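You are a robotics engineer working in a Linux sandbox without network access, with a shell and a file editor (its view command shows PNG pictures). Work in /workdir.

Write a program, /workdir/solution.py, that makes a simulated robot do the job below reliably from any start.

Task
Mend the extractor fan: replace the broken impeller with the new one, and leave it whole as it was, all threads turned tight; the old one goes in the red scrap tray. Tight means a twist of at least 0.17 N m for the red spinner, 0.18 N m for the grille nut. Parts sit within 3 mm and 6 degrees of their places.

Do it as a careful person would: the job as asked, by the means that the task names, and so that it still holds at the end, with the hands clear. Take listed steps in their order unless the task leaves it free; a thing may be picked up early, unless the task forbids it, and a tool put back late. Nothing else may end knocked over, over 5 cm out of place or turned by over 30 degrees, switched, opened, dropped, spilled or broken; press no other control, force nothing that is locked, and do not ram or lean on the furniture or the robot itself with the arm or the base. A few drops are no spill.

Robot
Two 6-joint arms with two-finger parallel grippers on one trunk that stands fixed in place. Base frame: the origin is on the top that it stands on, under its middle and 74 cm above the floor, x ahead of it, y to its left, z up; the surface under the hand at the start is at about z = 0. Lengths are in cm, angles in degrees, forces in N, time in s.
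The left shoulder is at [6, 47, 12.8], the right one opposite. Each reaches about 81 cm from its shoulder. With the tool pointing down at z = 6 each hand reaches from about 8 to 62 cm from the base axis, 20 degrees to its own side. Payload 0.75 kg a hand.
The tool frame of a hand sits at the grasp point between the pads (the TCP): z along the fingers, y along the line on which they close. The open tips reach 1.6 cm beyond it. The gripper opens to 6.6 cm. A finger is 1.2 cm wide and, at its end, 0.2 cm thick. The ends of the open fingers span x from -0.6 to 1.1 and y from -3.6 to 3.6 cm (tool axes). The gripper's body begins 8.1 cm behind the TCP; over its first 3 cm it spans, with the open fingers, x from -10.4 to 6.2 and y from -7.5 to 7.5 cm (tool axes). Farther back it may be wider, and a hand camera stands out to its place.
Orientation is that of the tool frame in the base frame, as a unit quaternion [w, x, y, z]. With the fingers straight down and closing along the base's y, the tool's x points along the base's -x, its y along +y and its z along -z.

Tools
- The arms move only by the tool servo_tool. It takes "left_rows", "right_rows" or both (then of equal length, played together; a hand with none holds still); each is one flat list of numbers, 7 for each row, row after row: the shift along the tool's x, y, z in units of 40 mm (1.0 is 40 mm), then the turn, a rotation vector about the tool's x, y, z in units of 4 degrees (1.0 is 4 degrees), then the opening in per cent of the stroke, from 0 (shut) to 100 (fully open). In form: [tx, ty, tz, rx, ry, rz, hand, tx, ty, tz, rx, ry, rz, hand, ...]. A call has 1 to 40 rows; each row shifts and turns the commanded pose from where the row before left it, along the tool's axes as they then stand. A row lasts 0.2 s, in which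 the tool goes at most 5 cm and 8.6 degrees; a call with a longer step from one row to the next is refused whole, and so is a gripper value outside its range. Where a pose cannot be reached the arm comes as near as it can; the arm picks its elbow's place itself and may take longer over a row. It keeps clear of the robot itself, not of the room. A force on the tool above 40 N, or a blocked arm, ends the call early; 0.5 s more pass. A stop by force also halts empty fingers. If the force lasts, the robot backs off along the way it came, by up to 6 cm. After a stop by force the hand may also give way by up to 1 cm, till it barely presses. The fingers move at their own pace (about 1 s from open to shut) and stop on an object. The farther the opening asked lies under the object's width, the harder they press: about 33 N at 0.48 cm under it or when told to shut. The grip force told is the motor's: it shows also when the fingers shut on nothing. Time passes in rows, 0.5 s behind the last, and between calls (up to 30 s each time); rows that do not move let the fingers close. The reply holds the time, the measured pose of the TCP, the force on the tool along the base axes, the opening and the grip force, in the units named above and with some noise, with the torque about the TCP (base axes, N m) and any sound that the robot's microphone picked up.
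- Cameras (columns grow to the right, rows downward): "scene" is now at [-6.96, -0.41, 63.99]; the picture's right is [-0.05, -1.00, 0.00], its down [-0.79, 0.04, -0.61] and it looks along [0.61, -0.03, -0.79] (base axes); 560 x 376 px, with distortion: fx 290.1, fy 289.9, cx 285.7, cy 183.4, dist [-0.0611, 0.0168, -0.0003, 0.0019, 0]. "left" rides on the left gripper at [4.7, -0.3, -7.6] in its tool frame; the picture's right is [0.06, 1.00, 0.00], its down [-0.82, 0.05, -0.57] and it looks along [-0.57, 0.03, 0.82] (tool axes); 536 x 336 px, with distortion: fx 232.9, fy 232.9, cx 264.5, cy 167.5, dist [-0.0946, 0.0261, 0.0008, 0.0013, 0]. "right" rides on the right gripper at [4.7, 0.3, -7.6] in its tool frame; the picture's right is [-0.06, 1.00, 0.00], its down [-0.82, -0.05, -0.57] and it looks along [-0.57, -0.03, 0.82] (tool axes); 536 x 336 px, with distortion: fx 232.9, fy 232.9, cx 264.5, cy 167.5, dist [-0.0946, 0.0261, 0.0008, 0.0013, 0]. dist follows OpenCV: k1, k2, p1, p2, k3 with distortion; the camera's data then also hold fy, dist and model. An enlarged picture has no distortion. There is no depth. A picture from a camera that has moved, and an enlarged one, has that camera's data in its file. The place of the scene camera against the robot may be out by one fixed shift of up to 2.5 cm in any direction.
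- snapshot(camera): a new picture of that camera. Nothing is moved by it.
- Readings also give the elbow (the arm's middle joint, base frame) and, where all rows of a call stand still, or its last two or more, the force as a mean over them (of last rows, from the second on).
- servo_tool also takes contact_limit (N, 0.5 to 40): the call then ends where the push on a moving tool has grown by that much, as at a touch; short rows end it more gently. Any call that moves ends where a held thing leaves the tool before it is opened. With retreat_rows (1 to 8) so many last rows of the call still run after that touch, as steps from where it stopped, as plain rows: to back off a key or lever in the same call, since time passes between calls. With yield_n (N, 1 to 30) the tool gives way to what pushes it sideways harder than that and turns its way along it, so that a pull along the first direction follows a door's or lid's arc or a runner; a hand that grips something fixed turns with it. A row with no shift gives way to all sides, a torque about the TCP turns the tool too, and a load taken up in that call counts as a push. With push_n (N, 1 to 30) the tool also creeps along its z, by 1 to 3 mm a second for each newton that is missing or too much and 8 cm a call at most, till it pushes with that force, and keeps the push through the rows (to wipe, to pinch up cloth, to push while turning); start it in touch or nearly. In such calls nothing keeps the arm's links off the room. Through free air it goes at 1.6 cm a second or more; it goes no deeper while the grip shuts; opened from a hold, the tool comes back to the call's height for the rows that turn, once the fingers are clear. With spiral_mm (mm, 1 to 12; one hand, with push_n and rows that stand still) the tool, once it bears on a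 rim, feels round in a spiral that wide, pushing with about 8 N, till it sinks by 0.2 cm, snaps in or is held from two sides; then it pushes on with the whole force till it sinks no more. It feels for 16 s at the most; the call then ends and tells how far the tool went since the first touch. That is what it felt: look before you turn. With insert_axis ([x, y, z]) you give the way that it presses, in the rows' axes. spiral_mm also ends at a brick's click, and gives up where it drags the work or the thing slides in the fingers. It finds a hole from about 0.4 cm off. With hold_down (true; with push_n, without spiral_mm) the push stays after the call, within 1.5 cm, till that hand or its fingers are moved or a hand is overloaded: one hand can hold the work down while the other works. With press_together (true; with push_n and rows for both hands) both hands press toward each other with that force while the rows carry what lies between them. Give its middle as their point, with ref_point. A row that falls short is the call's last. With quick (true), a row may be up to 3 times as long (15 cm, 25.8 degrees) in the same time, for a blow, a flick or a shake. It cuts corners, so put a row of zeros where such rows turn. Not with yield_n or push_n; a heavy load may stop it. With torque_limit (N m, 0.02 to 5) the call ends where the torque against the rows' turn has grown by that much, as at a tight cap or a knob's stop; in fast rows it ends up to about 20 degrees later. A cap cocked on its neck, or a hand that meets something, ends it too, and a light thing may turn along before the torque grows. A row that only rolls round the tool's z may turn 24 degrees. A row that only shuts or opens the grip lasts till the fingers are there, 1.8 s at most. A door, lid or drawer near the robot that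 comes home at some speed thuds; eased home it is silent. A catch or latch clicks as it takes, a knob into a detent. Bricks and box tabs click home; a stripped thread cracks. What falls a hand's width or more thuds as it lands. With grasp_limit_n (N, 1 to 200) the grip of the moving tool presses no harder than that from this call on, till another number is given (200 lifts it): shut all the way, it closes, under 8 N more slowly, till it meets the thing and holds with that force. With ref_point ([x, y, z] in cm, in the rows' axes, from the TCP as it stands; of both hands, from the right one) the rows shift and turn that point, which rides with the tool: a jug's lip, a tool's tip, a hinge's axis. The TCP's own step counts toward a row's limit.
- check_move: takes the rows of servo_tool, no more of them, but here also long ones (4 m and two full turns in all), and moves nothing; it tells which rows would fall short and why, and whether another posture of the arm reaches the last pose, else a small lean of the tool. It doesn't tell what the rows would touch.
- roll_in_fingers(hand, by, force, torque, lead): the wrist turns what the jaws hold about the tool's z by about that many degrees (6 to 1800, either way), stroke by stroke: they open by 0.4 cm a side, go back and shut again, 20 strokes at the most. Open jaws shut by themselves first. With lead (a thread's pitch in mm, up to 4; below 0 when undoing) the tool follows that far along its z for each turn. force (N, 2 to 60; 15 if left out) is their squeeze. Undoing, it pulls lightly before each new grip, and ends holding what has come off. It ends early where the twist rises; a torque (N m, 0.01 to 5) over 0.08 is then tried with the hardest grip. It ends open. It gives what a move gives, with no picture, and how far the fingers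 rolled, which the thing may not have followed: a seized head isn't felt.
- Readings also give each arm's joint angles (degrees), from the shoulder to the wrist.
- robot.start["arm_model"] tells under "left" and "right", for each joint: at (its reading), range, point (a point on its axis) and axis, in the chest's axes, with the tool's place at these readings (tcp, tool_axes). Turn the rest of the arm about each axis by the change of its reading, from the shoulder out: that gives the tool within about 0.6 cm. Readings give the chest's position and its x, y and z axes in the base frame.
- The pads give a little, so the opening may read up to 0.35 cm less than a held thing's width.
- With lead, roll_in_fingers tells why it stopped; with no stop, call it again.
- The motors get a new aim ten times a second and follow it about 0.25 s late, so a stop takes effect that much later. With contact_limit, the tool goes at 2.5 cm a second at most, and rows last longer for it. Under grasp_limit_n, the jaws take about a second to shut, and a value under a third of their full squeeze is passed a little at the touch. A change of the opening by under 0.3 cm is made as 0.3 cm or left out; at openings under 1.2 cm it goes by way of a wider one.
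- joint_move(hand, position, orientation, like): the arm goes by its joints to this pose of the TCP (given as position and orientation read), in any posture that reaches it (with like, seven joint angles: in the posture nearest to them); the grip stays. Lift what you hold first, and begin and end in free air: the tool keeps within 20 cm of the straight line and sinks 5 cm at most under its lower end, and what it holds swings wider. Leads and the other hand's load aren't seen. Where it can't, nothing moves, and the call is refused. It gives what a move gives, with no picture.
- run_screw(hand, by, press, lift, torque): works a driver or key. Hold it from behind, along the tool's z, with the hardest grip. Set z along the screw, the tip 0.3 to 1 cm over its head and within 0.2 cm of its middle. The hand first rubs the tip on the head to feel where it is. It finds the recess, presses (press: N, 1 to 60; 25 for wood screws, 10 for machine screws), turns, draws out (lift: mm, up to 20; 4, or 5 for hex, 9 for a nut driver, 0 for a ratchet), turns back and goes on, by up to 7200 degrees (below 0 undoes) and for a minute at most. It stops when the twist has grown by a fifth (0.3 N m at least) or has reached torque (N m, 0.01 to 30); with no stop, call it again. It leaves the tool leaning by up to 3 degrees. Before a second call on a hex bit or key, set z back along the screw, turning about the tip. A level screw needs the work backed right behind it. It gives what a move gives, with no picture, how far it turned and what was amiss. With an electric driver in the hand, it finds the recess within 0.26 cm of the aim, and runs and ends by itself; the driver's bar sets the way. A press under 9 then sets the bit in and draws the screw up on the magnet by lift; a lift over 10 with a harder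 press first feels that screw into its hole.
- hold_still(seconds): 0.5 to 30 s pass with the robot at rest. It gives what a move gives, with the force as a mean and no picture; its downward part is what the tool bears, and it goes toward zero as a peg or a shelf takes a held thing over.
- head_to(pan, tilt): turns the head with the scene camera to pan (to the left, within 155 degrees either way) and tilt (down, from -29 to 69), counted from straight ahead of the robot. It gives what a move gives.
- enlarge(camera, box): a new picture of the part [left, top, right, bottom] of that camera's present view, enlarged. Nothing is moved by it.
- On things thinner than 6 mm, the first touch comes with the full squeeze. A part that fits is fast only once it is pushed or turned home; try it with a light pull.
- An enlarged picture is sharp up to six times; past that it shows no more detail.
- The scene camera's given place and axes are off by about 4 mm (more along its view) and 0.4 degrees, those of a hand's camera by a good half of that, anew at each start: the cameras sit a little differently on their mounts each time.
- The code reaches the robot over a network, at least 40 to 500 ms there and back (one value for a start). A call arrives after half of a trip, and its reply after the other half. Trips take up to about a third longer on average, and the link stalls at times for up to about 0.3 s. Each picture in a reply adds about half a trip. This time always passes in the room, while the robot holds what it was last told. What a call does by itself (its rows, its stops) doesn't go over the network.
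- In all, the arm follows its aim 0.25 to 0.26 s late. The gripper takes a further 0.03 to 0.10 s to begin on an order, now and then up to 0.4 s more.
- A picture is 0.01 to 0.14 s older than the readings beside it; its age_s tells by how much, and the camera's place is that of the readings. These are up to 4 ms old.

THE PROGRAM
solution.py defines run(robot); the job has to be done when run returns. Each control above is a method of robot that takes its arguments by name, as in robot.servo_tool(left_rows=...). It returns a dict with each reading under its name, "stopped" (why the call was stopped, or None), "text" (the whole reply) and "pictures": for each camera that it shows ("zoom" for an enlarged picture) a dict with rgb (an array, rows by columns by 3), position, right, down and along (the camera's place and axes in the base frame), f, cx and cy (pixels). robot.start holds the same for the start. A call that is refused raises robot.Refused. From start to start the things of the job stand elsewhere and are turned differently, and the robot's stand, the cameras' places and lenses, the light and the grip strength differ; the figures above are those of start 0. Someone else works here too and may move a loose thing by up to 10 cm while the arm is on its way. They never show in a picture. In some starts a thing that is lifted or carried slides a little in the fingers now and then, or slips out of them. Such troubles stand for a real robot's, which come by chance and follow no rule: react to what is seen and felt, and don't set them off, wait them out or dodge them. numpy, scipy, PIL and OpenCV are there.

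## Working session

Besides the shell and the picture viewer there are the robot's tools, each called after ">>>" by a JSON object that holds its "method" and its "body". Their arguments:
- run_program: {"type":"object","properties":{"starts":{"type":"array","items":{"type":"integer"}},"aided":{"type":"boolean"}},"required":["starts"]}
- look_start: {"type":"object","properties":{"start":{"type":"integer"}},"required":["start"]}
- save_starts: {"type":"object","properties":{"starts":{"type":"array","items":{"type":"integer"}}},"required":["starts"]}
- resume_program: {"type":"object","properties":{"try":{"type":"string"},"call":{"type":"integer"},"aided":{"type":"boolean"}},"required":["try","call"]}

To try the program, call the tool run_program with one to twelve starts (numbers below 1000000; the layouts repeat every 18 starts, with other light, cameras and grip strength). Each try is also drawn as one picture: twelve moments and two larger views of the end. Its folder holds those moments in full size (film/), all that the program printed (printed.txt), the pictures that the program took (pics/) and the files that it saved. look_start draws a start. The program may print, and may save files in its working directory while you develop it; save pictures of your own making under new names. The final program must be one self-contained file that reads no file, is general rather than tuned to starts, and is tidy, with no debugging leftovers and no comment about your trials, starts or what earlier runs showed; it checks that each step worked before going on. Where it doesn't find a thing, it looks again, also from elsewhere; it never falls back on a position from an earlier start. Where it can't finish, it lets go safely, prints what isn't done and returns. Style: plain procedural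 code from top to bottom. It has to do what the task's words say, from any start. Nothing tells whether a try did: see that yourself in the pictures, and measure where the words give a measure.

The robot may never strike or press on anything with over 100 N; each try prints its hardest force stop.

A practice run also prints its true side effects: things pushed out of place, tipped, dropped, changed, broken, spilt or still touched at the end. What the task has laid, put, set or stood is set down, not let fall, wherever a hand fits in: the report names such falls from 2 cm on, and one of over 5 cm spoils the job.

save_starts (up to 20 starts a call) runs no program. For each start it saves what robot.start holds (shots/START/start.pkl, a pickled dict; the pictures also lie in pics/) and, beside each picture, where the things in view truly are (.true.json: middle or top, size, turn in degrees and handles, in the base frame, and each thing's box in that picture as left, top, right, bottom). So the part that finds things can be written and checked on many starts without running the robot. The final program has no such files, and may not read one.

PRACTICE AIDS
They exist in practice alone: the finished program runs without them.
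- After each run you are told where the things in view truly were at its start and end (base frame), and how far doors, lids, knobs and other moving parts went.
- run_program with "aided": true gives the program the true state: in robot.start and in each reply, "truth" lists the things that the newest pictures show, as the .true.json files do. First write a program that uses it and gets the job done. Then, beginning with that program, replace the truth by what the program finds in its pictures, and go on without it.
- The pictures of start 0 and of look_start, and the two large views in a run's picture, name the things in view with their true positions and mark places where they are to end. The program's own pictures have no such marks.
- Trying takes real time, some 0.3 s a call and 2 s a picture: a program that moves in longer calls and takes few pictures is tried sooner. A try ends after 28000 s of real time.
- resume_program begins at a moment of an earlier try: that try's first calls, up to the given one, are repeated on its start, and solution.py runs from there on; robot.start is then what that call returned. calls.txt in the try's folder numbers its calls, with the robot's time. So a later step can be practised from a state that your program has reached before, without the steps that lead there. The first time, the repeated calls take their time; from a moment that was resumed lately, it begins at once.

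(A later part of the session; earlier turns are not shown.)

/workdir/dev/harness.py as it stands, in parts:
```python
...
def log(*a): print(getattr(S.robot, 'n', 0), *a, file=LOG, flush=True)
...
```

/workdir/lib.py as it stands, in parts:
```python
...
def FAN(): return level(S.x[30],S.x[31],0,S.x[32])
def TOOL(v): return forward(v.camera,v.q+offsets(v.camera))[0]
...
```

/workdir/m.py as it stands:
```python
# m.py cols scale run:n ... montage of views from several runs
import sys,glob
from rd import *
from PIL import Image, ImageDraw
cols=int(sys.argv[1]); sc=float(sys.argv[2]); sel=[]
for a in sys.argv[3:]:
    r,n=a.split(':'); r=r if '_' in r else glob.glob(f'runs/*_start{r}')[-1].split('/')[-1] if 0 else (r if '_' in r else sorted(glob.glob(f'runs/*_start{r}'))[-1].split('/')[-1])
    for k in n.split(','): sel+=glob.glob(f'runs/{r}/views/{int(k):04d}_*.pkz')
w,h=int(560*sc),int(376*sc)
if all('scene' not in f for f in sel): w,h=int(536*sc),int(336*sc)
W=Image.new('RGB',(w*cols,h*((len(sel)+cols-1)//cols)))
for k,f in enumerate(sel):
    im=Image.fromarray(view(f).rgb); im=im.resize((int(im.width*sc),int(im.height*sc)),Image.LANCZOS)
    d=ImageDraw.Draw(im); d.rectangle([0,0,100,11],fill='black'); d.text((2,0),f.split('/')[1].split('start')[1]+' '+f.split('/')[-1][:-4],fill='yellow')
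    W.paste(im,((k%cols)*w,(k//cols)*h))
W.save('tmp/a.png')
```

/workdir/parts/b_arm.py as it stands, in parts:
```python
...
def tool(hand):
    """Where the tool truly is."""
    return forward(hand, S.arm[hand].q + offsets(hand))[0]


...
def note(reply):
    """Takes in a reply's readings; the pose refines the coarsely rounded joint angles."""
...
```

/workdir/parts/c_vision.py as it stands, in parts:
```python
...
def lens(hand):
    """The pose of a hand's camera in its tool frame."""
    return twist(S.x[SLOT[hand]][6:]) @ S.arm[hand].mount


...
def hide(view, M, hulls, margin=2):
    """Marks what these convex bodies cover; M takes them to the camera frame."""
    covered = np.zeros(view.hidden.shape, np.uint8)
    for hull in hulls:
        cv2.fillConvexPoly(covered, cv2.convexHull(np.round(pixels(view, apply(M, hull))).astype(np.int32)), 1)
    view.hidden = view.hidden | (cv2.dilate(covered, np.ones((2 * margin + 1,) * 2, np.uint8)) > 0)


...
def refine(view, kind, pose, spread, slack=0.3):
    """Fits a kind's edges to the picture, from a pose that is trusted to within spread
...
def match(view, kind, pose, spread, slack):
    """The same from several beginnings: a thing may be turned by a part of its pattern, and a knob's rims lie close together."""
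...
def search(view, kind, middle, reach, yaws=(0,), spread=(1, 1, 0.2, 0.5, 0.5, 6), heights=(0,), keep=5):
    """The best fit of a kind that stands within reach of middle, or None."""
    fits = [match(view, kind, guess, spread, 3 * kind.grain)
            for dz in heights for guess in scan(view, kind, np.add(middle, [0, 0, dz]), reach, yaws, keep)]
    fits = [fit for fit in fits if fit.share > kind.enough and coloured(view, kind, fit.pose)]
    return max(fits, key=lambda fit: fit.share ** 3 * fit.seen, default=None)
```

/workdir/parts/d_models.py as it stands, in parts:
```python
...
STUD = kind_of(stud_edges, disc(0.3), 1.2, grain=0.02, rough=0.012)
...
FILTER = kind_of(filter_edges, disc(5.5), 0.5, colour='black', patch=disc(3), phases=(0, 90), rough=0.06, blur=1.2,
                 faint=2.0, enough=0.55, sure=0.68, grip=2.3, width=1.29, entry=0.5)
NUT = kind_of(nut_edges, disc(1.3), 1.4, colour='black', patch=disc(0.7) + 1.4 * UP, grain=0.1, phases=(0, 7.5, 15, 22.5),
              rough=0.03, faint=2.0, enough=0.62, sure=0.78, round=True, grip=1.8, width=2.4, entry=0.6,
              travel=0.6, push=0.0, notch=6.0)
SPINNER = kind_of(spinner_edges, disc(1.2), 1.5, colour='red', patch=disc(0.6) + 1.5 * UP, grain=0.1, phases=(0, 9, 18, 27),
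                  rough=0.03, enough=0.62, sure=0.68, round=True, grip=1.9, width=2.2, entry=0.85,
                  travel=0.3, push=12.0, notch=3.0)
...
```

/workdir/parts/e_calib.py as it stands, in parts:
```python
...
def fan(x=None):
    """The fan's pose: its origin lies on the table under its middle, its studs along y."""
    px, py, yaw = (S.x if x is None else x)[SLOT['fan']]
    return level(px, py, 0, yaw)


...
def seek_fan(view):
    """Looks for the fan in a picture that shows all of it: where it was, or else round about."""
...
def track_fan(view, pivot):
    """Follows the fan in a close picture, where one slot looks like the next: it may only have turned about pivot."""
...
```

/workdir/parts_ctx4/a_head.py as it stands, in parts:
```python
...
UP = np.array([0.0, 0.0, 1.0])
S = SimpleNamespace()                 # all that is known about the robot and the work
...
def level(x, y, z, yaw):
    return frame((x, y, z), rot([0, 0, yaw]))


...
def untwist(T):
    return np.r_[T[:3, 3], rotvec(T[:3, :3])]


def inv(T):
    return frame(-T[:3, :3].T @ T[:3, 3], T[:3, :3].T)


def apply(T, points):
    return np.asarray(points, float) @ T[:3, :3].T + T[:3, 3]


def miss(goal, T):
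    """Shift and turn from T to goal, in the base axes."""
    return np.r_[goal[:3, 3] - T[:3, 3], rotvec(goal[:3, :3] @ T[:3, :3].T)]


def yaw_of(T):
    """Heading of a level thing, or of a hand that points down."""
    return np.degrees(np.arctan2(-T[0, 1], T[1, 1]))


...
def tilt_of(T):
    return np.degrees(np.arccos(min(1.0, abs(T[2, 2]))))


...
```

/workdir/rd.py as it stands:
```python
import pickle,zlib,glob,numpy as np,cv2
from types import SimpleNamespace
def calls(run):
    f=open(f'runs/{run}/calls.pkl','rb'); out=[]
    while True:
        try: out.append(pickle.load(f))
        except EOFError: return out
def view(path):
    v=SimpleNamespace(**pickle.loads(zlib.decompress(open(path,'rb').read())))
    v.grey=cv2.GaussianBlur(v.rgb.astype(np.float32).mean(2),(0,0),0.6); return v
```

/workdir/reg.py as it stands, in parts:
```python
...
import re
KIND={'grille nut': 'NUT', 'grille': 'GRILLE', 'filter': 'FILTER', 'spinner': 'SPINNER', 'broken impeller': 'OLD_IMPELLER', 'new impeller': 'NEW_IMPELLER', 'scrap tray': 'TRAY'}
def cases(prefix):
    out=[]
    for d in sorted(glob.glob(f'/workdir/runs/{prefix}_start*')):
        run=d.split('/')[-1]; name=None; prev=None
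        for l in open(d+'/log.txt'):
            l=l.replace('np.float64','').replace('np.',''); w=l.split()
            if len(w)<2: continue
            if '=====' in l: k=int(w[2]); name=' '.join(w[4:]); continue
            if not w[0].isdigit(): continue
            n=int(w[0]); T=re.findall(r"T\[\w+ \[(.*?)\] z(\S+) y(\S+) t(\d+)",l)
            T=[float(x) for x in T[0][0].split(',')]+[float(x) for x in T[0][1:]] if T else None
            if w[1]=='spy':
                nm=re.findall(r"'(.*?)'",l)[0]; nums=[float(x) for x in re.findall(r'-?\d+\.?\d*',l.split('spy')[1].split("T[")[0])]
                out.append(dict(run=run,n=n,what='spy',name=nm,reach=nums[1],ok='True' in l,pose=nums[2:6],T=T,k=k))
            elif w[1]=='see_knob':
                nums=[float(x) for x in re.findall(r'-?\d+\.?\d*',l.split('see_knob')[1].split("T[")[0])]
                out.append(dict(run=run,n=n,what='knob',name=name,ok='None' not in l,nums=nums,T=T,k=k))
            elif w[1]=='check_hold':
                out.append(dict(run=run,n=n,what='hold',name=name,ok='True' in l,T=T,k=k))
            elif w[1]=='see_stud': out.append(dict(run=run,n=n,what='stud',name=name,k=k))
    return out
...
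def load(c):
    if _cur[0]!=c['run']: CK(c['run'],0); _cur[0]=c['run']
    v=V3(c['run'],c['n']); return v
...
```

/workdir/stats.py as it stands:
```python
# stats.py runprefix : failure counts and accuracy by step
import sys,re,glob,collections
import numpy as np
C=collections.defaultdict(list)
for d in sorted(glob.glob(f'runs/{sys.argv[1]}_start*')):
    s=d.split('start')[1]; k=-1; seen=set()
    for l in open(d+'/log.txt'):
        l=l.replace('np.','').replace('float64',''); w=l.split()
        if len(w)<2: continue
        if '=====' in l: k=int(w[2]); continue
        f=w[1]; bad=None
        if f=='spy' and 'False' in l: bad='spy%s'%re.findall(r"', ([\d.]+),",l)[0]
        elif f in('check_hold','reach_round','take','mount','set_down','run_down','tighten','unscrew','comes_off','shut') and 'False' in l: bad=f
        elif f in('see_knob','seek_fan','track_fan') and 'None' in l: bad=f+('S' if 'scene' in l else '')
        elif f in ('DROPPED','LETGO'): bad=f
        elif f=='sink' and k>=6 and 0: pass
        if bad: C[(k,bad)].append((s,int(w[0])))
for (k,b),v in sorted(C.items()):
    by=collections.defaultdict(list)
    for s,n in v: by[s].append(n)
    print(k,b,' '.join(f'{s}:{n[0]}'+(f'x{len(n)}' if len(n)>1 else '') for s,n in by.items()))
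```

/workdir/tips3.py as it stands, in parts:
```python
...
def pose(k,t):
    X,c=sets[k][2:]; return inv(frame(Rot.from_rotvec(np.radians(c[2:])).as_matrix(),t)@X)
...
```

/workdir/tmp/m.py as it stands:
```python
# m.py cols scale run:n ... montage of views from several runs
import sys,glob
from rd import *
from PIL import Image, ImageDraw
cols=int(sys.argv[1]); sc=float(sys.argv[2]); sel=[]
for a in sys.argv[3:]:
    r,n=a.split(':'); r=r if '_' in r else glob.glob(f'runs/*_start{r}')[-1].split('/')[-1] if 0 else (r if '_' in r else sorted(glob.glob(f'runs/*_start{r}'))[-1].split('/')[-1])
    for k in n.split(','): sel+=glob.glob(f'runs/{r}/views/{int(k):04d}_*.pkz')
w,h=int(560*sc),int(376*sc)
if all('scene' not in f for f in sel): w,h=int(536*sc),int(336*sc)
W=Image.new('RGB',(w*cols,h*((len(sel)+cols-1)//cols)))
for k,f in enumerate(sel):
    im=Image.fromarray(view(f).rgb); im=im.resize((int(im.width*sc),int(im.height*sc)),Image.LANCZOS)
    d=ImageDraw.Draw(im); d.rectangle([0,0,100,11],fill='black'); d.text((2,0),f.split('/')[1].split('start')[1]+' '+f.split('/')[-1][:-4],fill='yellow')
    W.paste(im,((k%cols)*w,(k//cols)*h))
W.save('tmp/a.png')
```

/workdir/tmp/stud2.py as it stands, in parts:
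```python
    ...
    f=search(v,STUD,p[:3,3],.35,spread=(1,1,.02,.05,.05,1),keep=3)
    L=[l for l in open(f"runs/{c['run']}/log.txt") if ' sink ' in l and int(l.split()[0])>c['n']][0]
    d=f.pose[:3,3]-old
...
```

View /workdir/tmp/a.png

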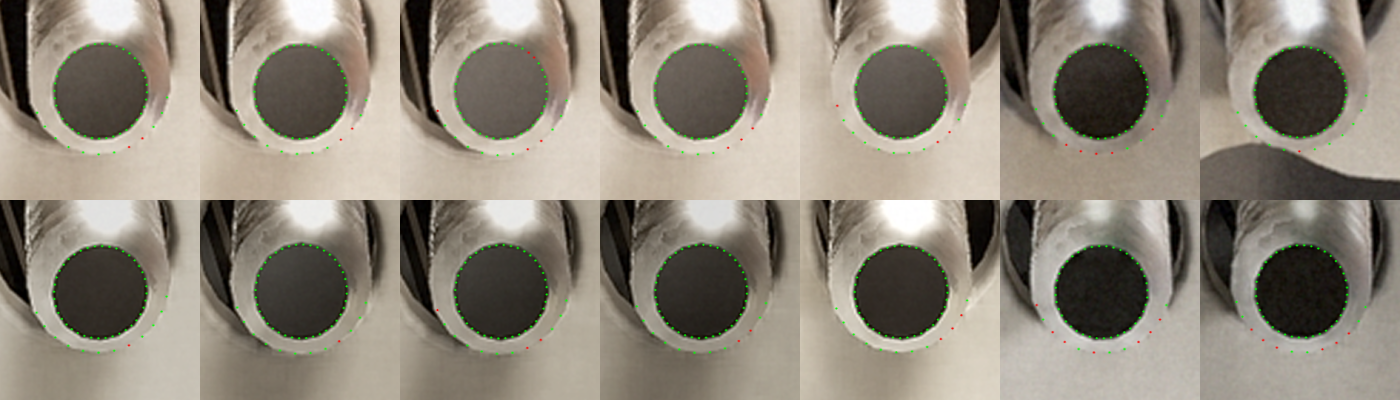

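```bash
cd /workdir && cat > tmp/stud3.py <<'EOF'
from reg import *
import re
C=[c for c in cases('023') if c['what']=='stud']
allc={}
def rd(run):
    if run not in allc:
        f=open(f'runs/{run}/calls.pkl','rb'); d={}
        try:
            while 1: r=pickle.load(f); d[r[0]]=r
        except EOFError: pass
        allc[run]=d
    return allc[run]
for c in C:
    nut=c['name']=='grille nut'; kind=NUT if nut else SPINNER
    v0=load(dict(c,n=c['n']-nut)); S.grille.seated=nut; S.filter.seated=nut
    seat=min([level(0,y,9.6,0) for y in(6.4,-6.4)],key=lambda p:np.linalg.norm((FAN()@p-TOOL(v0))[:3,3])) if nut else level(0,0,5.5,0)
    h=track_fan(v0,apply(fan(),seat[:3,3])); p=h.pose@seat; old=(fan()@seat)[:3,3]
    v=load(c) if nut else v0
    if nut: f=search(v,STUD,p[:3,3],.35,spread=(1,1,.02,.05,.05,1),keep=3); st=f.pose[:3,3]
    else: st=p[:3,3]
    vh=load(dict(c,n=c['n']+2)); vh.pose=lens('left')
    g=max([match(vh,kind,vh.grasp,(.5,.5,.15,.5,.5,4),s) for s in(.15,.4)],key=lambda f:f.share).pose
    L=[l.replace('float64','') for l in open(f"runs/{c['run']}/log.txt") if (' sink ' in l or ' hover ' in l) and int(l.split()[0])>c['n']][:2]
    n=int(L[0].split()[0]); out=[]
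    for k in (n,n+1):
        note(rd(c['run'])[k][3]); T=tool('left'); e=(T@g)[:3,3]-st; out.append(np.r_[(T[:3,:3].T@e)[:2],e[2]])
    left=float(re.findall(r'-?\d+\.?\d*',L[1].split('sink')[1])[1])
    print(c['run'][-3:],c['n'],'nut' if nut else 'spin','OK  ' if left<.5 else 'MISS',out[0],out[1],'gz',g[2,3].round(2),'old-new',(T[:3,:3].T@(old-st))[:2] if not nut else '')
EOF
python3 tmp/stud3.py | sort -k3,4
```

```text
113 765 nut MISS [-0.11 -0.04  1.54] [-0.15 -0.12  1.28] gz 1.75 old-new 
113 782 nut MISS [-0.1  -0.02  1.65] [-0.24 -0.07  1.34] gz 1.73 old-new 
113 801 nut MISS [-0.22  0.01  1.47] [-0.17  0.03  1.3 ] gz 1.77 old-new 
116 797 nut MISS [-0.07 -0.05  1.52] [-0.21 -0.12  1.31] gz 1.85 old-new 
116 813 nut MISS [-0.06 -0.02  1.43] [-0.15 -0.1   1.34] gz 1.83 old-new 
116 827 nut MISS [-0.17  0.05  1.46] [-0.23 -0.01  1.31] gz 1.85 old-new 
117 699 nut MISS [-0.06 -0.01  1.52] [-0.14 -0.03  1.26] gz 1.79 old-new 
117 951 nut MISS [ 0.23 -0.06  1.58] [ 0.05 -0.17  1.28] gz 1.83 old-new 
123 1048 nut MISS [-0.06  0.04  1.56] [-0.2   0.05  1.25] gz 1.98 old-new 
123 1063 nut MISS [-0.06  0.02  1.47] [-0.16  0.06  1.26] gz 1.94 old-new 
123 1083 nut MISS [-0.05  0.11  1.46] [-0.25  0.01  1.28] gz 1.94 old-new 
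124 723 nut MISS [-0.1  -0.05  1.29] [-0.3  -0.16  1.2 ] gz 1.7 old-new 
113 1047 nut OK   [0.1  0.13 1.57] [ 0.08 -0.01  1.22] gz 1.91 old-new 
113 816 nut OK   [ 0.04 -0.12  1.48] [ 0.04 -0.08  0.85] gz 1.78 old-new 
114 1066 nut OK   [0.05 0.06 1.44] [ 0.07 -0.04  0.91] gz 1.82 old-new 
114 787 nut OK   [-0.09  0.01  1.55] [-0.04 -0.04  1.01] gz 1.85 old-new 
116 1081 nut OK   [0.01 0.09 1.57] [0.12 0.04 1.  ] gz 1.9 old-new 
116 840 nut OK   [ 0.08 -0.08  1.58] [ 0.06 -0.05  1.08] gz 1.85 old-new 
117 714 nut OK   [-0.04 -0.01  1.49] [-0.02  0.01  0.92] gz 1.78 old-new 
117 971 nut OK   [0.31 0.01 1.56] [0.03 0.01 1.06] gz 1.85 old-new 
121 1017 nut OK   [-0.05  0.01  1.47] [0.02 0.01 0.91] gz 1.8 old-new 
121 775 nut OK   [0.03 0.09 1.51] [0.03 0.04 0.95] gz 1.78 old-new 
123 1102 nut OK   [ 0.1  -0.18  1.56] [-0.03 -0.08  0.99] gz 1.96 old-new 
123 790 nut OK   [0.07 0.14 1.57] [-0.    0.04  1.06] gz 1.94 old-new 
124 740 nut OK   [-0.08  0.03  1.56] [-0.05  0.02  1.11] gz 1.72 old-new 
124 959 nut OK   [0.08 0.08 1.54] [0.06 0.07 0.97] gz 1.96 old-new 
125 1037 nut OK   [ 0.13 -0.03  1.41] [ 0.11 -0.04  0.93] gz 1.85 old-new 
125 794 nut OK   [-0.08  0.12  1.46] [ 0.02 -0.07  0.98] gz 1.85 old-new 
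119 618 spin MISS [-0.12 -0.04  1.42] [-0.23 -0.06  0.99] gz 2.0 old-new [ 0. -0.]
121 486 spin MISS [ 0.09 -0.02  1.37] [-0.04 -0.12  1.08] gz 2.05 old-new [0.   0.01]
111 535 spin OK   [0.1  0.07 1.39] [-0.09 -0.    0.84] gz 1.96 old-new [ 0. -0.]
113 507 spin OK   [0.03 0.02 1.3 ] [0.04 0.04 0.73] gz 1.79 old-new [-0. -0.]
114 536 spin OK   [0.   0.01 1.45] [-0.   -0.02  0.81] gz 1.97 old-new [ 0. -0.]
116 548 spin OK   [0.09 0.02 1.42] [ 0.   -0.05  0.97] gz 1.89 old-new [-0.01 -0.03]
117 454 spin OK   [-0.01 -0.04  1.36] [ 0.   -0.03  0.91] gz 1.81 old-new [0.01 0.01]
118 547 spin OK   [0.09 0.04 1.56] [-0.   -0.06  1.  ] gz 1.89 old-new [ 0. -0.]
119 637 spin OK   [ 0.03 -0.03  1.49] [-0.04 -0.07  0.99] gz 2.0 old-new [-0.   -0.01]
121 503 spin OK   [-0.   -0.    1.45] [ 0.06 -0.07  0.84] gz 2.02 old-new [0. 0.]
123 564 spin OK   [-0.06 -0.06  1.39] [-0.08 -0.04  0.95] gz 1.99 old-new [0.01 0.  ]
124 493 spin OK   [0.01 0.01 1.35] [-0.04  0.02  0.75] gz 1.95 old-new [ 0. -0.]
125 546 spin OK   [ 0.06 -0.03  1.52] [-0.01  0.04  0.98] gz 1.88 old-new [ 0.01 -0.01]
```

```bash
cd /workdir && awk '$1>=690 && $1<=822' runs/023_start118/log.txt | grep -v "settle\|spy\|shut\|free_spot\|reach_round" | sed 's/np.float64//g; s/np\.//g' | cut -c1-200 | head -40; python3 m.py 3 0.8 118:699,740,761,781
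```

```text
690 felt_twist (0.33, -144.36, -0.45)
691 felt_twist (0.39, -141.36, -0.73)
692 felt_twist (0.42, -138.36, -0.53)
693 felt_twist (0.41, -135.36, -0.86)
693 twist_stroke ([0.31, 0.1], 2.18, 'T[spin [28.9, 8.1] z5.5 y-71.0 t0]')
694 tighten ('left', 'spinner', True_, 'T[spin [28.9, 8.1] z5.5 y-71.0 t0]')
697 CK 08 1229.2 2086
697 ===== 8 install filter
699 seek_fan ('left', 699, ([0.98, 0.86], [0.2, 0.2, 0.05, -0.08, 0.03, 0.46], [29.14, 8.12, -158.46]), 'T[hous [28.9, 8.1] z0.7 y112.0 t0]')
710 sink ([0.0, -0.08], [34.38, 24.36, 2.84, -1.09, 0.71], [-0.04, 0.02], [0.6, 0.3, 1.8])
716 take ('left', 'filter', True, 'T[filt [34.7, 24.1] z2.3 y180.0 t1]')
719 seek_fan ('scene', 719, ([0.99, 1.0], [-0.04, -0.0, -0.0, 0.05, -0.1, -0.07], [29.11, 8.12, -158.53]), 'T[hous [28.9, 8.1] z0.7 y112.0 t0]')
721 check_hold (True_, [-0.06, -0.01, -2.43, -0.68, -1.23, -0.16], 1.28, 'T[filt [29.0, 8.3] z11.5 y114.0 t1]', [29.13, 8.25, 11.53, -66.51, 1.04])
732 hover [0.01, 0.01, -0.07, 0.04, 0.05, -1.44]
735 sink ([0.0, 0.43], [29.09, 7.97, 9.86, -64.9, 1.26], [0.08, 0.05], [-1.7, 0.9, 8.4])
738 mount ('left', 'filter', True, 'T[filt [29.0, 8.1] z7.2 y116.0 t0]')
738 CK 09 1291.5 2151
738 ===== 9 install grille
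740 seek_fan ('left', 740, ([1.0, 0.75], [0.04, -0.03, 0.03, -0.24, -0.15, 0.08], [29.18, 8.1, -158.38]), 'T[hous [28.9, 8.1] z0.7 y112.0 t0]')
750 sink ([0.0, -0.04], [3.68, 15.15, 4.36, 0.05, 0.75], [-0.12, 0.09], [-0.2, 0.2, 2.0])
756 take ('left', 'grille', True, 'T[gril [3.6, 15.6] z1.4 y91.0 t0]')
759 seek_fan ('scene', 759, ([0.99, 1.0], [-0.07, -0.04, 0.03, 0.03, -0.09, -0.04], [29.09, 8.09, -158.42]), 'T[hous [28.9, 8.1] z0.7 y112.0 t0]')
761 check_hold (True_, [-0.23, -0.0, -4.2, -0.31, 0.34, 0.28], 1.72, 'T[gril [28.7, 8.3] z11.2 y112.0 t2]', [28.75, 8.27, 11.47, 21.51, 1.37])
775 hover [0.01, -0.08, -0.08, -0.34, -0.13, 0.41]
779 sink ([0.0, 1.25], [29.43, 8.05, 12.45, 20.89, 0.47], [-0.07, 0.13], [-0.2, -0.4, 10.6])
781 check_hold (True_, [-0.23, 0.19, -4.15, 2.33, 0.5, 0.06], 1.76, 'T[gril [29.2, 8.1] z9.6 y112.0 t3]', [29.24, 8.19, 10.0, 21.47, 2.88])
793 hover [-0.06, 0.01, 0.16, 0.05, 0.12, 0.35]
794   !! stopped in row 6 (left hand): the force on the tool changed by as much as was asked; the commanded pose now lies on the row's line, as far along as the tool got ["stopped in row 6 (left hand)
795   !! stopped in row 3 (left hand): the force on the tool changed by as much as was asked; the commanded pose now lies on the row's line, as far along as the tool got ["stopped in row 3 (left hand)
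795 sink ([0.0, 1.61], [29.28, 8.32, 12.76, 21.17, 2.14], [0.07, -0.14], [-3.4, 4.8, -3.3])
797 check_hold (True_, [-0.24, 0.17, -4.15, 2.33, 0.57, -0.01], 1.76, 'T[gril [29.0, 8.1] z10.0 y112.0 t1]', [29.15, 8.04, 10.16, 21.49, 0.54])
801 hover [0.02, -0.0, 0.04, -0.98, -0.74, -0.23]
803 sink ([0.0, 1.61], [29.49, 8.18, 12.76, 21.86, 1.63], [0.0, 0.02], [0.9, -2.1, 11.9])
805 check_hold (True_, [-0.24, 0.11, -4.13, 1.4, 0.61, 0.03], 1.74, 'T[gril [29.3, 8.2] z10.2 y112.0 t1]', [29.41, 8.14, 10.19, 21.58, 0.61])
811 hover [0.01, 0.0, -0.0, 0.35, 0.08, -0.04]
815 sink ([0.0, 0.19], [29.22, 8.16, 11.32, 21.63, 1.87], [-0.01, 0.03], [-0.3, -1.9, 4.2])
818 mount ('left', 'grille', True, 'T[gril [29.0, 8.2] z7.2 y112.0 t0]')
818 CK 10 1407.0 2273
818 ===== 10 install grille nut
820 seek_fan ('left', 820, ([0.99, 0.81], [0.02, -0.02, 0.02, -0.3, 0.06, 0.13], [29.18, 8.11, -158.25]), 'T[hous [28.9, 8.1] z0.7 y112.0 t0]')
```

View /workdir/tmp/a.png

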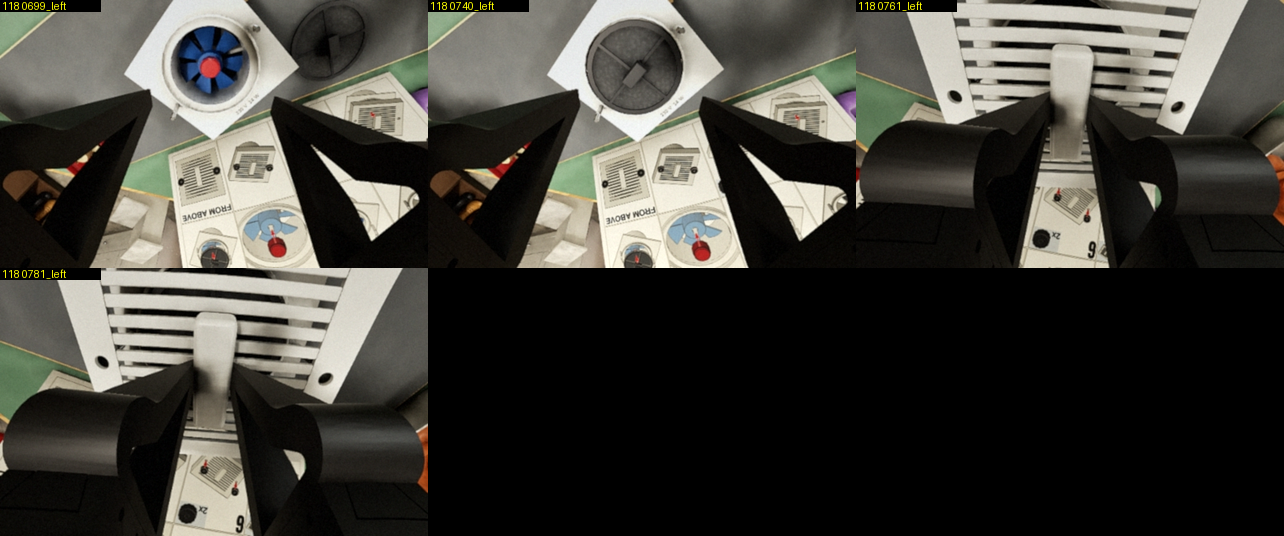

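```bash
cd /workdir
cat > tmp/hold.py <<'EOF'
from reg import *
C=[c for c in cases('023')+cases('022') if c['what']=='hold']
for c in C:
    v=load(c); kind=globals()[KIND[c['name']]]; v.pose=inv(v.grasp)@lens(v.camera)
    t=.5 if kind.round else 3; sp=(.5,.5,.15,t,t,4)
    f=match(v,kind,np.eye(4),sp,.3) if kind.round else refine(v,kind,np.eye(4),sp,.4)
    if f.share<kind.enough: f=search(v,kind,np.zeros(3),1.2,spread=sp); print('searched',end=' ')
    d=untwist(v.grasp@f.pose@inv(v.grasp)) if 0 else np.r_[(v.grasp@f.pose-v.grasp)[:3,3],tilt_of(f.pose)]
    if np.abs(d[:2]).max()>.27 or abs(d[2])>.3 or d[3]>2.5 or f.share<.7: print(c['run'][-3:],c['n'],c['name'],c['k'],round(f.share,2),d)
print('--- fan past held')
for c in C:
    if c['k'] in(6,8) and c['run'].startswith('023'):
        kind=globals()[KIND[c['name']]]; v=load(dict(c,n=c['n']-kind.round)); T=TOOL(v)
        if np.linalg.norm((T-FAN())[:2,3])>2: continue
        S.grille.seated=S.filter.seated=False
        hide(v,inv(lens(v.camera)),[apply(v.grasp,np.vstack([kind.outline,kind.outline+kind.height*UP]))]); F=fan()
        f=track_fan(v,T[:3,3]); print(c['run'][-3:],c['k'],f and (round(f.share,2),round(f.seen,2),miss(f.pose,F)[[0,1,2,5]]),end=' | ')
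print('\n--- filter seat')
for d in sorted(glob.glob('runs/023_*')):
    L=open(d+'/log.txt').read()
    for key in ('===== 3','===== 9'):
        if key not in L: continue
        n=int([l for l in L[L.index(key):].split('\n') if 'seek_fan' in l][0].split()[0]); v=load(dict(run=d[5:],n=n)); S.grille.seated=False; S.filter.seated=True
        h=seek_fan(v); f=search(v,FILTER,apply(h.pose,[0,0,7.2]),.6,yaw_of(h.pose)+np.arange(-6,7,3),(1,1,.3,4,4,6))
        print(d[-3:],key[-1],round(f.share,2),untwist(inv(h.pose@level(0,0,7.2,0))@f.pose),end=' | ')
    print()
EOF
OMP_NUM_THREADS=1 python3 tmp/hold.py 2>&1 | cut -c1-1400
```

```text
111 265 grille nut 1 0.83 [0.28 0.06 0.01 0.02]
111 383 spinner 4 0.97 [0.27 0.06 0.17 0.13]
114 298 filter 3 0.68 [-0.11  0.05 -0.03  0.98]
searched 116 262 grille nut 1 1.0 [ 0.78  0.03 -0.11  0.07]
118 781 grille 9 0.89 [ 0.01  0.19 -0.05  2.63]
119 259 grille nut 1 0.99 [ 0.32  0.05 -0.08  0.08]
119 311 filter 3 0.79 [-0.03  0.05 -0.08  2.84]
125 302 filter 3 0.83 [ 0.1   0.03 -0.04  2.65]
t12 303 filter 3 0.78 [-0.09  0.03 -0.01  2.94]
rt5 282 filter 3 0.74 [-0.28  0.03  0.02  0.45]
searched Traceback (most recent call last):
  File "/workdir/tmp/hold.py", line 8, in <module>
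    d=untwist(v.grasp@f.pose@inv(v.grasp)) if 0 else np.r_[(v.grasp@f.pose-v.grasp)[:3,3],tilt_of(f.pose)]
                                                                    ^^^^^^
AttributeError: 'NoneType' object has no attribute 'pose'
```

```bash
cd /workdir && wc -l parts/*.py && cat parts/a_head.py parts/b_arm.py
```

```text
  108 parts/a_head.py
  250 parts/b_arm.py
  241 parts/c_vision.py
  142 parts/d_models.py
  140 parts/e_calib.py
  133 parts/f_map.py
  285 parts/g_handle.py
  205 parts/h_threads.py
   79 parts/i_run.py
   46 parts/z_main.py
 1629 total
"""Replaces the extractor fan's impeller.  Lengths are in cm, angles in degrees."""
from types import SimpleNamespace

import cv2
import numpy as np
from scipy.spatial.transform import Rotation

HANDS = ('left', 'right')
SIDE = {'left': 1, 'right': -1}
OTHER = {'left': 'right', 'right': 'left'}
JOINTS = [0, 1, 3, 4, 5, 6]           # the entries of a joint list that are real joints
STROKE = 6.6                          # full opening of a gripper
TIP = 1.5                             # the finger tips beyond the TCP
WRIST = 20.0                          # the wrist's middle behind the TCP
REACH = 59.3                          # shoulder to wrist, short of a stretched arm
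STICTION = np.array([0.32, 0.5, 0.45, 0.15, 0.15, 0.3])     # how far a joint rests behind its command
STIFFNESS = np.array([1.5, 3.9, 3.0, 1.5, 1.5, 0.3])        # N m per degree
SLOT = {'left': slice(0, 12), 'right': slice(12, 24), 'scene': slice(24, 30), 'fan': slice(30, 33)}
UP = np.array([0.0, 0.0, 1.0])

S = SimpleNamespace()                 # all that is known about the robot and the work


class Trouble(Exception):
    """A step could not be done."""


class Dropped(Trouble):
    """A thing has slipped out of the fingers."""


# ---------------------------------------------------------------- poses

def rot(vector):
    return cv2.Rodrigues(np.radians(np.asarray(vector, float)))[0]


def rotvec(R):
    return np.degrees(Rotation.from_matrix(R).as_rotvec())


def frame(p=(0, 0, 0), R=None):
    T = np.eye(4)
    T[:3, 3] = p
    if R is not None:
        T[:3, :3] = R
    return T


def level(x, y, z, yaw):
    return frame((x, y, z), rot([0, 0, yaw]))


def twist(v):
    return frame(v[:3], rot(v[3:]))


def untwist(T):
    return np.r_[T[:3, 3], rotvec(T[:3, :3])]


def inv(T):
    return frame(-T[:3, :3].T @ T[:3, 3], T[:3, :3].T)


def apply(T, points):
    return np.asarray(points, float) @ T[:3, :3].T + T[:3, 3]


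def miss(goal, T):
    """Shift and turn from T to goal, in the base axes."""
    return np.r_[goal[:3, 3] - T[:3, 3], rotvec(goal[:3, :3] @ T[:3, :3].T)]


def yaw_of(T):
    """Heading of a level thing, or of a hand that points down."""
    return np.degrees(np.arctan2(-T[0, 1], T[1, 1]))


def heading(v):
    return np.degrees(np.arctan2(v[1], v[0]))


def tilt_of(T):
    return np.degrees(np.arccos(min(1.0, abs(T[2, 2]))))


def wrap(angle, period=360.0):
    return (angle + period / 2) % period - period / 2


def down(p, yaw):
    """The tool at p with the fingers straight down."""
    return frame(p, rot([0, 0, yaw]) @ np.diag([-1.0, 1.0, -1.0]))


def raised(T, dz):
    return frame((0, 0, dz)) @ T


def unit(v):
    return np.asarray(v, float) / np.linalg.norm(v)


def jacobian(function, size, step=0.01):
    base = function(np.zeros(size))
    return np.stack([(function(e * step) - base) / step for e in np.eye(size)], -1)


# ---------------------------------------------------------------- the arms

def forward(hand, q):
    """Tool pose and Jacobian at these joint angles."""
    arm = S.arm[hand]
    T, axes, points = np.eye(4), [], []
    for axis, point, angle in zip(arm.axes, arm.points, q - arm.zero):
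        axes.append(T[:3, :3] @ axis)
        points.append(apply(T, point))
        R = rot(axis * angle)
        T = T @ frame(point - R @ point, R)
    T = T @ arm.tool
    return T, np.vstack([np.radians(np.cross(axes, T[:3, 3] - points)).T, np.transpose(axes)])


def inverse(hand, goal, q):
    """Joint angles near q that put the tool at goal, or None."""
    for _ in range(40):
        T, J = forward(hand, q)
        error = miss(goal, T)
        if np.abs(error).max() < 1e-3:
            return q
        step = np.linalg.solve(J.T @ J + 1e-6 * np.eye(6), J.T @ error)
        q = q + step / max(1.0, np.abs(step).max() / 15)
    return None


def stretch(hand, T):
    return np.linalg.norm(T[:3, 3] - WRIST * T[:3, 2] - S.arm[hand].points[1])


def posture(hand, goal):
    """True joint angles for a true tool pose, or None if the arm can't take it."""
    arm = S.arm[hand]
    if stretch(hand, goal) > REACH:
        return None
    towards = goal[:3, 3] - WRIST * goal[:3, 2] - arm.points[1]
    q = np.array([-SIDE[hand] * np.degrees(np.arctan2(towards[1], towards[0])), 10, 90, 0, 80, 0.0])
    T = forward(hand, q)[0]
    q[5] = np.sign(forward(hand, q)[1][3:, 5] @ T[:3, 2]) * rotvec(T[:3, :3].T @ goal[:3, :3])[2]
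    q = inverse(hand, goal, q)
    if q is None:
        return None
    q[5] = wrap(q[5] - offsets(hand)[5]) + offsets(hand)[5]
    read = q - offsets(hand)
    return q if np.all(read > arm.limits[:, 0] + 3) and np.all(read < arm.limits[:, 1] - 3) else None


def offsets(hand):
    """True minus read joint angles, as calibrated."""
    return S.x[SLOT[hand]][:6]


def tool(hand):
    """Where the tool truly is."""
    return forward(hand, S.arm[hand].q + offsets(hand))[0]


def gap(hand):
    return S.now[hand + '_finger_gap']


def note(reply):
    """Takes in a reply's readings; the pose refines the coarsely rounded joint angles."""
    S.now = reply
    for hand in HANDS:
        w, x, y, z = reply[hand + '_orientation']
        read = frame(reply[hand + '_position'], Rotation.from_quat([x, y, z, w]).as_matrix())
        q = np.array(reply[hand + '_joint angles'])[JOINTS]
        T, J = forward(hand, q)
        weight = 1 / np.array([0.012] * 3 + [0.06] * 3)
        A = np.vstack([J * weight[:, None], np.eye(6) / 0.035])
        S.arm[hand].q = q + np.linalg.lstsq(A, np.r_[miss(read, T) * weight, np.zeros(6)], rcond=None)[0]
    return reply


def anchor(hand):
    """After a stop the command lies where the arm is."""
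    arm = S.arm[hand]
    arm.command, arm.aim = arm.q.copy(), arm.q.copy()
    arm.ahead, arm.behind = STICTION.copy(), -STICTION


def setup_arms(start):
    S.arm = {}
    chest = np.array(start['chest position'])
    for hand in HANDS:
        model = start['arm_model'][hand]
        T = frame(model['tcp'] + chest, Rotation.from_matrix(np.transpose(model['tool_axes'])).as_matrix())
        axes, points = [unit(model['axis'][j]) for j in JOINTS], np.array(model['point'])[JOINTS] + chest
        axes[5], points[5] = T[:3, 2] * np.sign(axes[5] @ T[:3, 2]), T[:3, 3]      # the last joint rolls the tool
        S.arm[hand] = SimpleNamespace(axes=axes, points=points, zero=np.array(model['at'])[JOINTS], tool=T,
                                      limits=np.array(model['range'])[JOINTS], opening=STROKE, held=None)
    note(start)
    for hand in HANDS:
        anchor(hand)
        S.arm[hand].mount = inv(forward(hand, S.arm[hand].q)[0]) @ read_pose(start['pictures'][hand])


def play(hand, commands, opening=None, **options):
    """Sends joint commands as rows.  False if the call was cut short."""
    arm = S.arm[hand]
    if opening is not None:
        arm.opening = float(np.clip(opening, 0, STROKE))
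    steps, q = [], arm.command
    for goal in commands:
        step = untwist(inv(forward(hand, q)[0]) @ forward(hand, goal)[0])
        rolling = np.abs((goal - q)[:5]).max() < 1e-9
        parts = int(max(np.linalg.norm(step[:3]) / 4.5, np.linalg.norm(step[3:]) / (23 if rolling else 8))) + 1
        steps += [q + (goal - q) * (k + 1) / parts for k in range(parts)]
        q = goal
    for first in range(0, len(steps), 40):
        rows, T = [], forward(hand, arm.command)[0]
        for q in steps[first:first + 40]:
            following = forward(hand, q)[0]
            rows += [round(float(v), 6) for v in untwist(inv(T) @ following) / 4] + [100 * arm.opening / STROKE]
            T = following
        reply = note(S.robot.servo_tool(**{hand + '_rows': rows}, **options))
        arm.command = q.copy()
        cut_short = reply['stopped'] or 'out of reach' in reply['text']
        if cut_short:
            anchor(hand)
        if arm.held and gap(hand) < arm.held.kind.width - 0.6:
            lose(hand)
        if cut_short:
            return False
    return True


def follow(hand, path, opening=None, free=True, **options):
    """Runs through read joint angles, leading each joint by the lag that its friction causes.
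    In free air that lag is learnt."""
    arm = S.arm[hand]
    before, last, way, commands = arm.q, arm.q, np.zeros(6), []
    for q in path:
        moving = np.abs(q - last) > 0.03
        way, last = np.where(moving, np.sign(q - last), way), np.where(moving, q, last)
        commands.append(q + np.where(way > 0, arm.ahead, np.where(way < 0, arm.behind, (arm.ahead + arm.behind) / 2)))
    if not play(hand, commands + commands[-1:], opening, **options):
        return False
    arm.aim = path[-1]
    if not free:
        return True
    lag = arm.command - arm.q
    wanted = np.where(way > 0, arm.ahead, arm.behind)
    change = np.clip(lag - wanted, -0.4, 0.4) * np.abs(way)
    far = np.abs(path[-1] - before) > 3
    arm.ahead = arm.ahead + change * np.where(way > 0, 0.85, 0.5 * far)
    arm.behind = arm.behind + change * np.where(way < 0, 0.85, 0.5 * far)
    middle = (arm.ahead + arm.behind) / 2
    half = np.clip((arm.ahead - arm.behind) / 2, 0.4 * STICTION, 2.0 * STICTION)
    arm.ahead, arm.behind = middle + half, middle - half
    return True


def line(hand, goal, start=None, step=2.5):
    """Read joint angles along a straight line to a true pose."""
    first = S.arm[hand].q + offsets(hand) if start is None else start + offsets(hand)
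    last = posture(hand, goal)
    if last is None:
        raise Trouble('the %s hand cannot reach %s' % (hand, np.round(goal[:3, 3])))
    p = forward(hand, first)[0][:3, 3]
    count = int(max(np.linalg.norm(goal[:3, 3] - p) / step, np.abs(last - first).max() / 7)) + 1
    path = []
    for share in (np.arange(count) + 1) / count:
        q = first + (last - first) * share
        on_line = inverse(hand, frame(p + (goal[:3, 3] - p) * share, forward(hand, q)[0][:3, :3]), q)
        path.append((q if on_line is None else on_line) - offsets(hand))
    return path


def move(hand, *goals, opening=None, step=2.5):
    path = []
    for goal in goals:
        path += line(hand, goal, path[-1] if path else None, step)
    if not follow(hand, path, opening):
        raise Trouble('the %s arm was stopped: %s' % (hand, S.now['stopped'] or 'out of reach'))


def settle(hand, goal, within=0.05, height=0.12, tries=8):
    """Trims the pose in free air; the smallest errors are left to the wrist, which sticks least."""
    arm = S.arm[hand]
    weight = 1 / np.array([within, within, height, 0.5, 0.5, 0.35])
    for _ in range(tries):
        T, J = forward(hand, arm.q + offsets(hand))
        error = miss(goal, T)
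        if np.abs(error * weight).max() < 1 and np.linalg.norm(error[:2]) < within:
            return True
        used = (np.abs(np.linalg.solve(J, error)) > [0.09, 0.12, 0.15, 0, 0, 0.1])
        step = np.zeros(6)
        step[used] = np.linalg.lstsq(J[:, used] * weight[:, None], error * weight, rcond=None)[0]
        follow(hand, [arm.q + step])
    return False


def dip(hand, goal, drop, **options):
    """One step down, over goal.  The wrist alone mends the sideways error, so that no stiffer joint turns back."""
    arm = S.arm[hand]
    T, J = forward(hand, arm.q + offsets(hand))
    step = np.linalg.solve(J, [0, 0, -drop, 0, 0, 0])
    step[3:5] += np.linalg.solve(J[:2, 3:5], np.clip(miss(goal, T)[:2], -0.2, 0.2))
    count = int(drop / 0.15) + 1
    return follow(hand, [arm.q + step * (k + 1) / count for k in range(count)], **options)


def hover(hand, goal):
    """Comes down to just over goal, and as exactly as the arm can."""
    settle(hand, raised(goal, 1.0), 0.1, 0.25, 4)
    for _ in range(9):
        error = miss(goal, tool(hand))
        if error[2] > -0.1 and np.linalg.norm(error[:2]) < 0.035:
            return
        dip(hand, goal, 0 if error[2] > -0.1 else min(0.3, -error[2]))


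def sink(hand, goal):
    """Lowers the tool gently to goal, or till it meets something.  Gives the way that was left."""
    left, first = -miss(goal, tool(hand))[2], True
    while left > 0.2:
        dip(hand, goal, min(0.6, left), free=False, contact_limit=10)
        before, left = left, -miss(goal, tool(hand))[2]
        if before - left < 0.15 and not first:              # the joints' friction alone may end the first step
            break
        first = False
    S.arm[hand].aim = S.arm[hand].q.copy()
    return left


def stay(hand, opening=None, rows=2, **options):
    """Stands at the last aim, with the command in the middle of the friction band; sets the opening."""
    arm = S.arm[hand]
    play(hand, [arm.aim + (arm.ahead + arm.behind) / 2] * rows, opening, **options)


def roll(hand, by, opening=None, rate=22.0, pause=0, **options):
    """Turns the wrist alone, clockwise as seen from above, and pauses for so many rows."""
    arm = S.arm[hand]
    turn = np.r_[np.zeros(5), -SIDE[hand] * by]
    count = int(abs(by) / rate) + 1
    arm.aim = arm.aim + turn
    return play(hand, [arm.command + turn * min(1, (k + 1) / count) for k in range(count + pause)], opening, **options)


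def press(hand, force, rows=4):
    """Leans straight down on what the tool touches, by commanding the joints beyond it."""
    arm = S.arm[hand]
    torque = -force * forward(hand, arm.q + offsets(hand))[1][2] * 0.01 / np.radians(1)
    first, last = arm.command, arm.aim + (arm.ahead + arm.behind) / 2 + torque / STIFFNESS
    return play(hand, [first + (last - first) * (k + 1) / rows for k in range(rows)])
```

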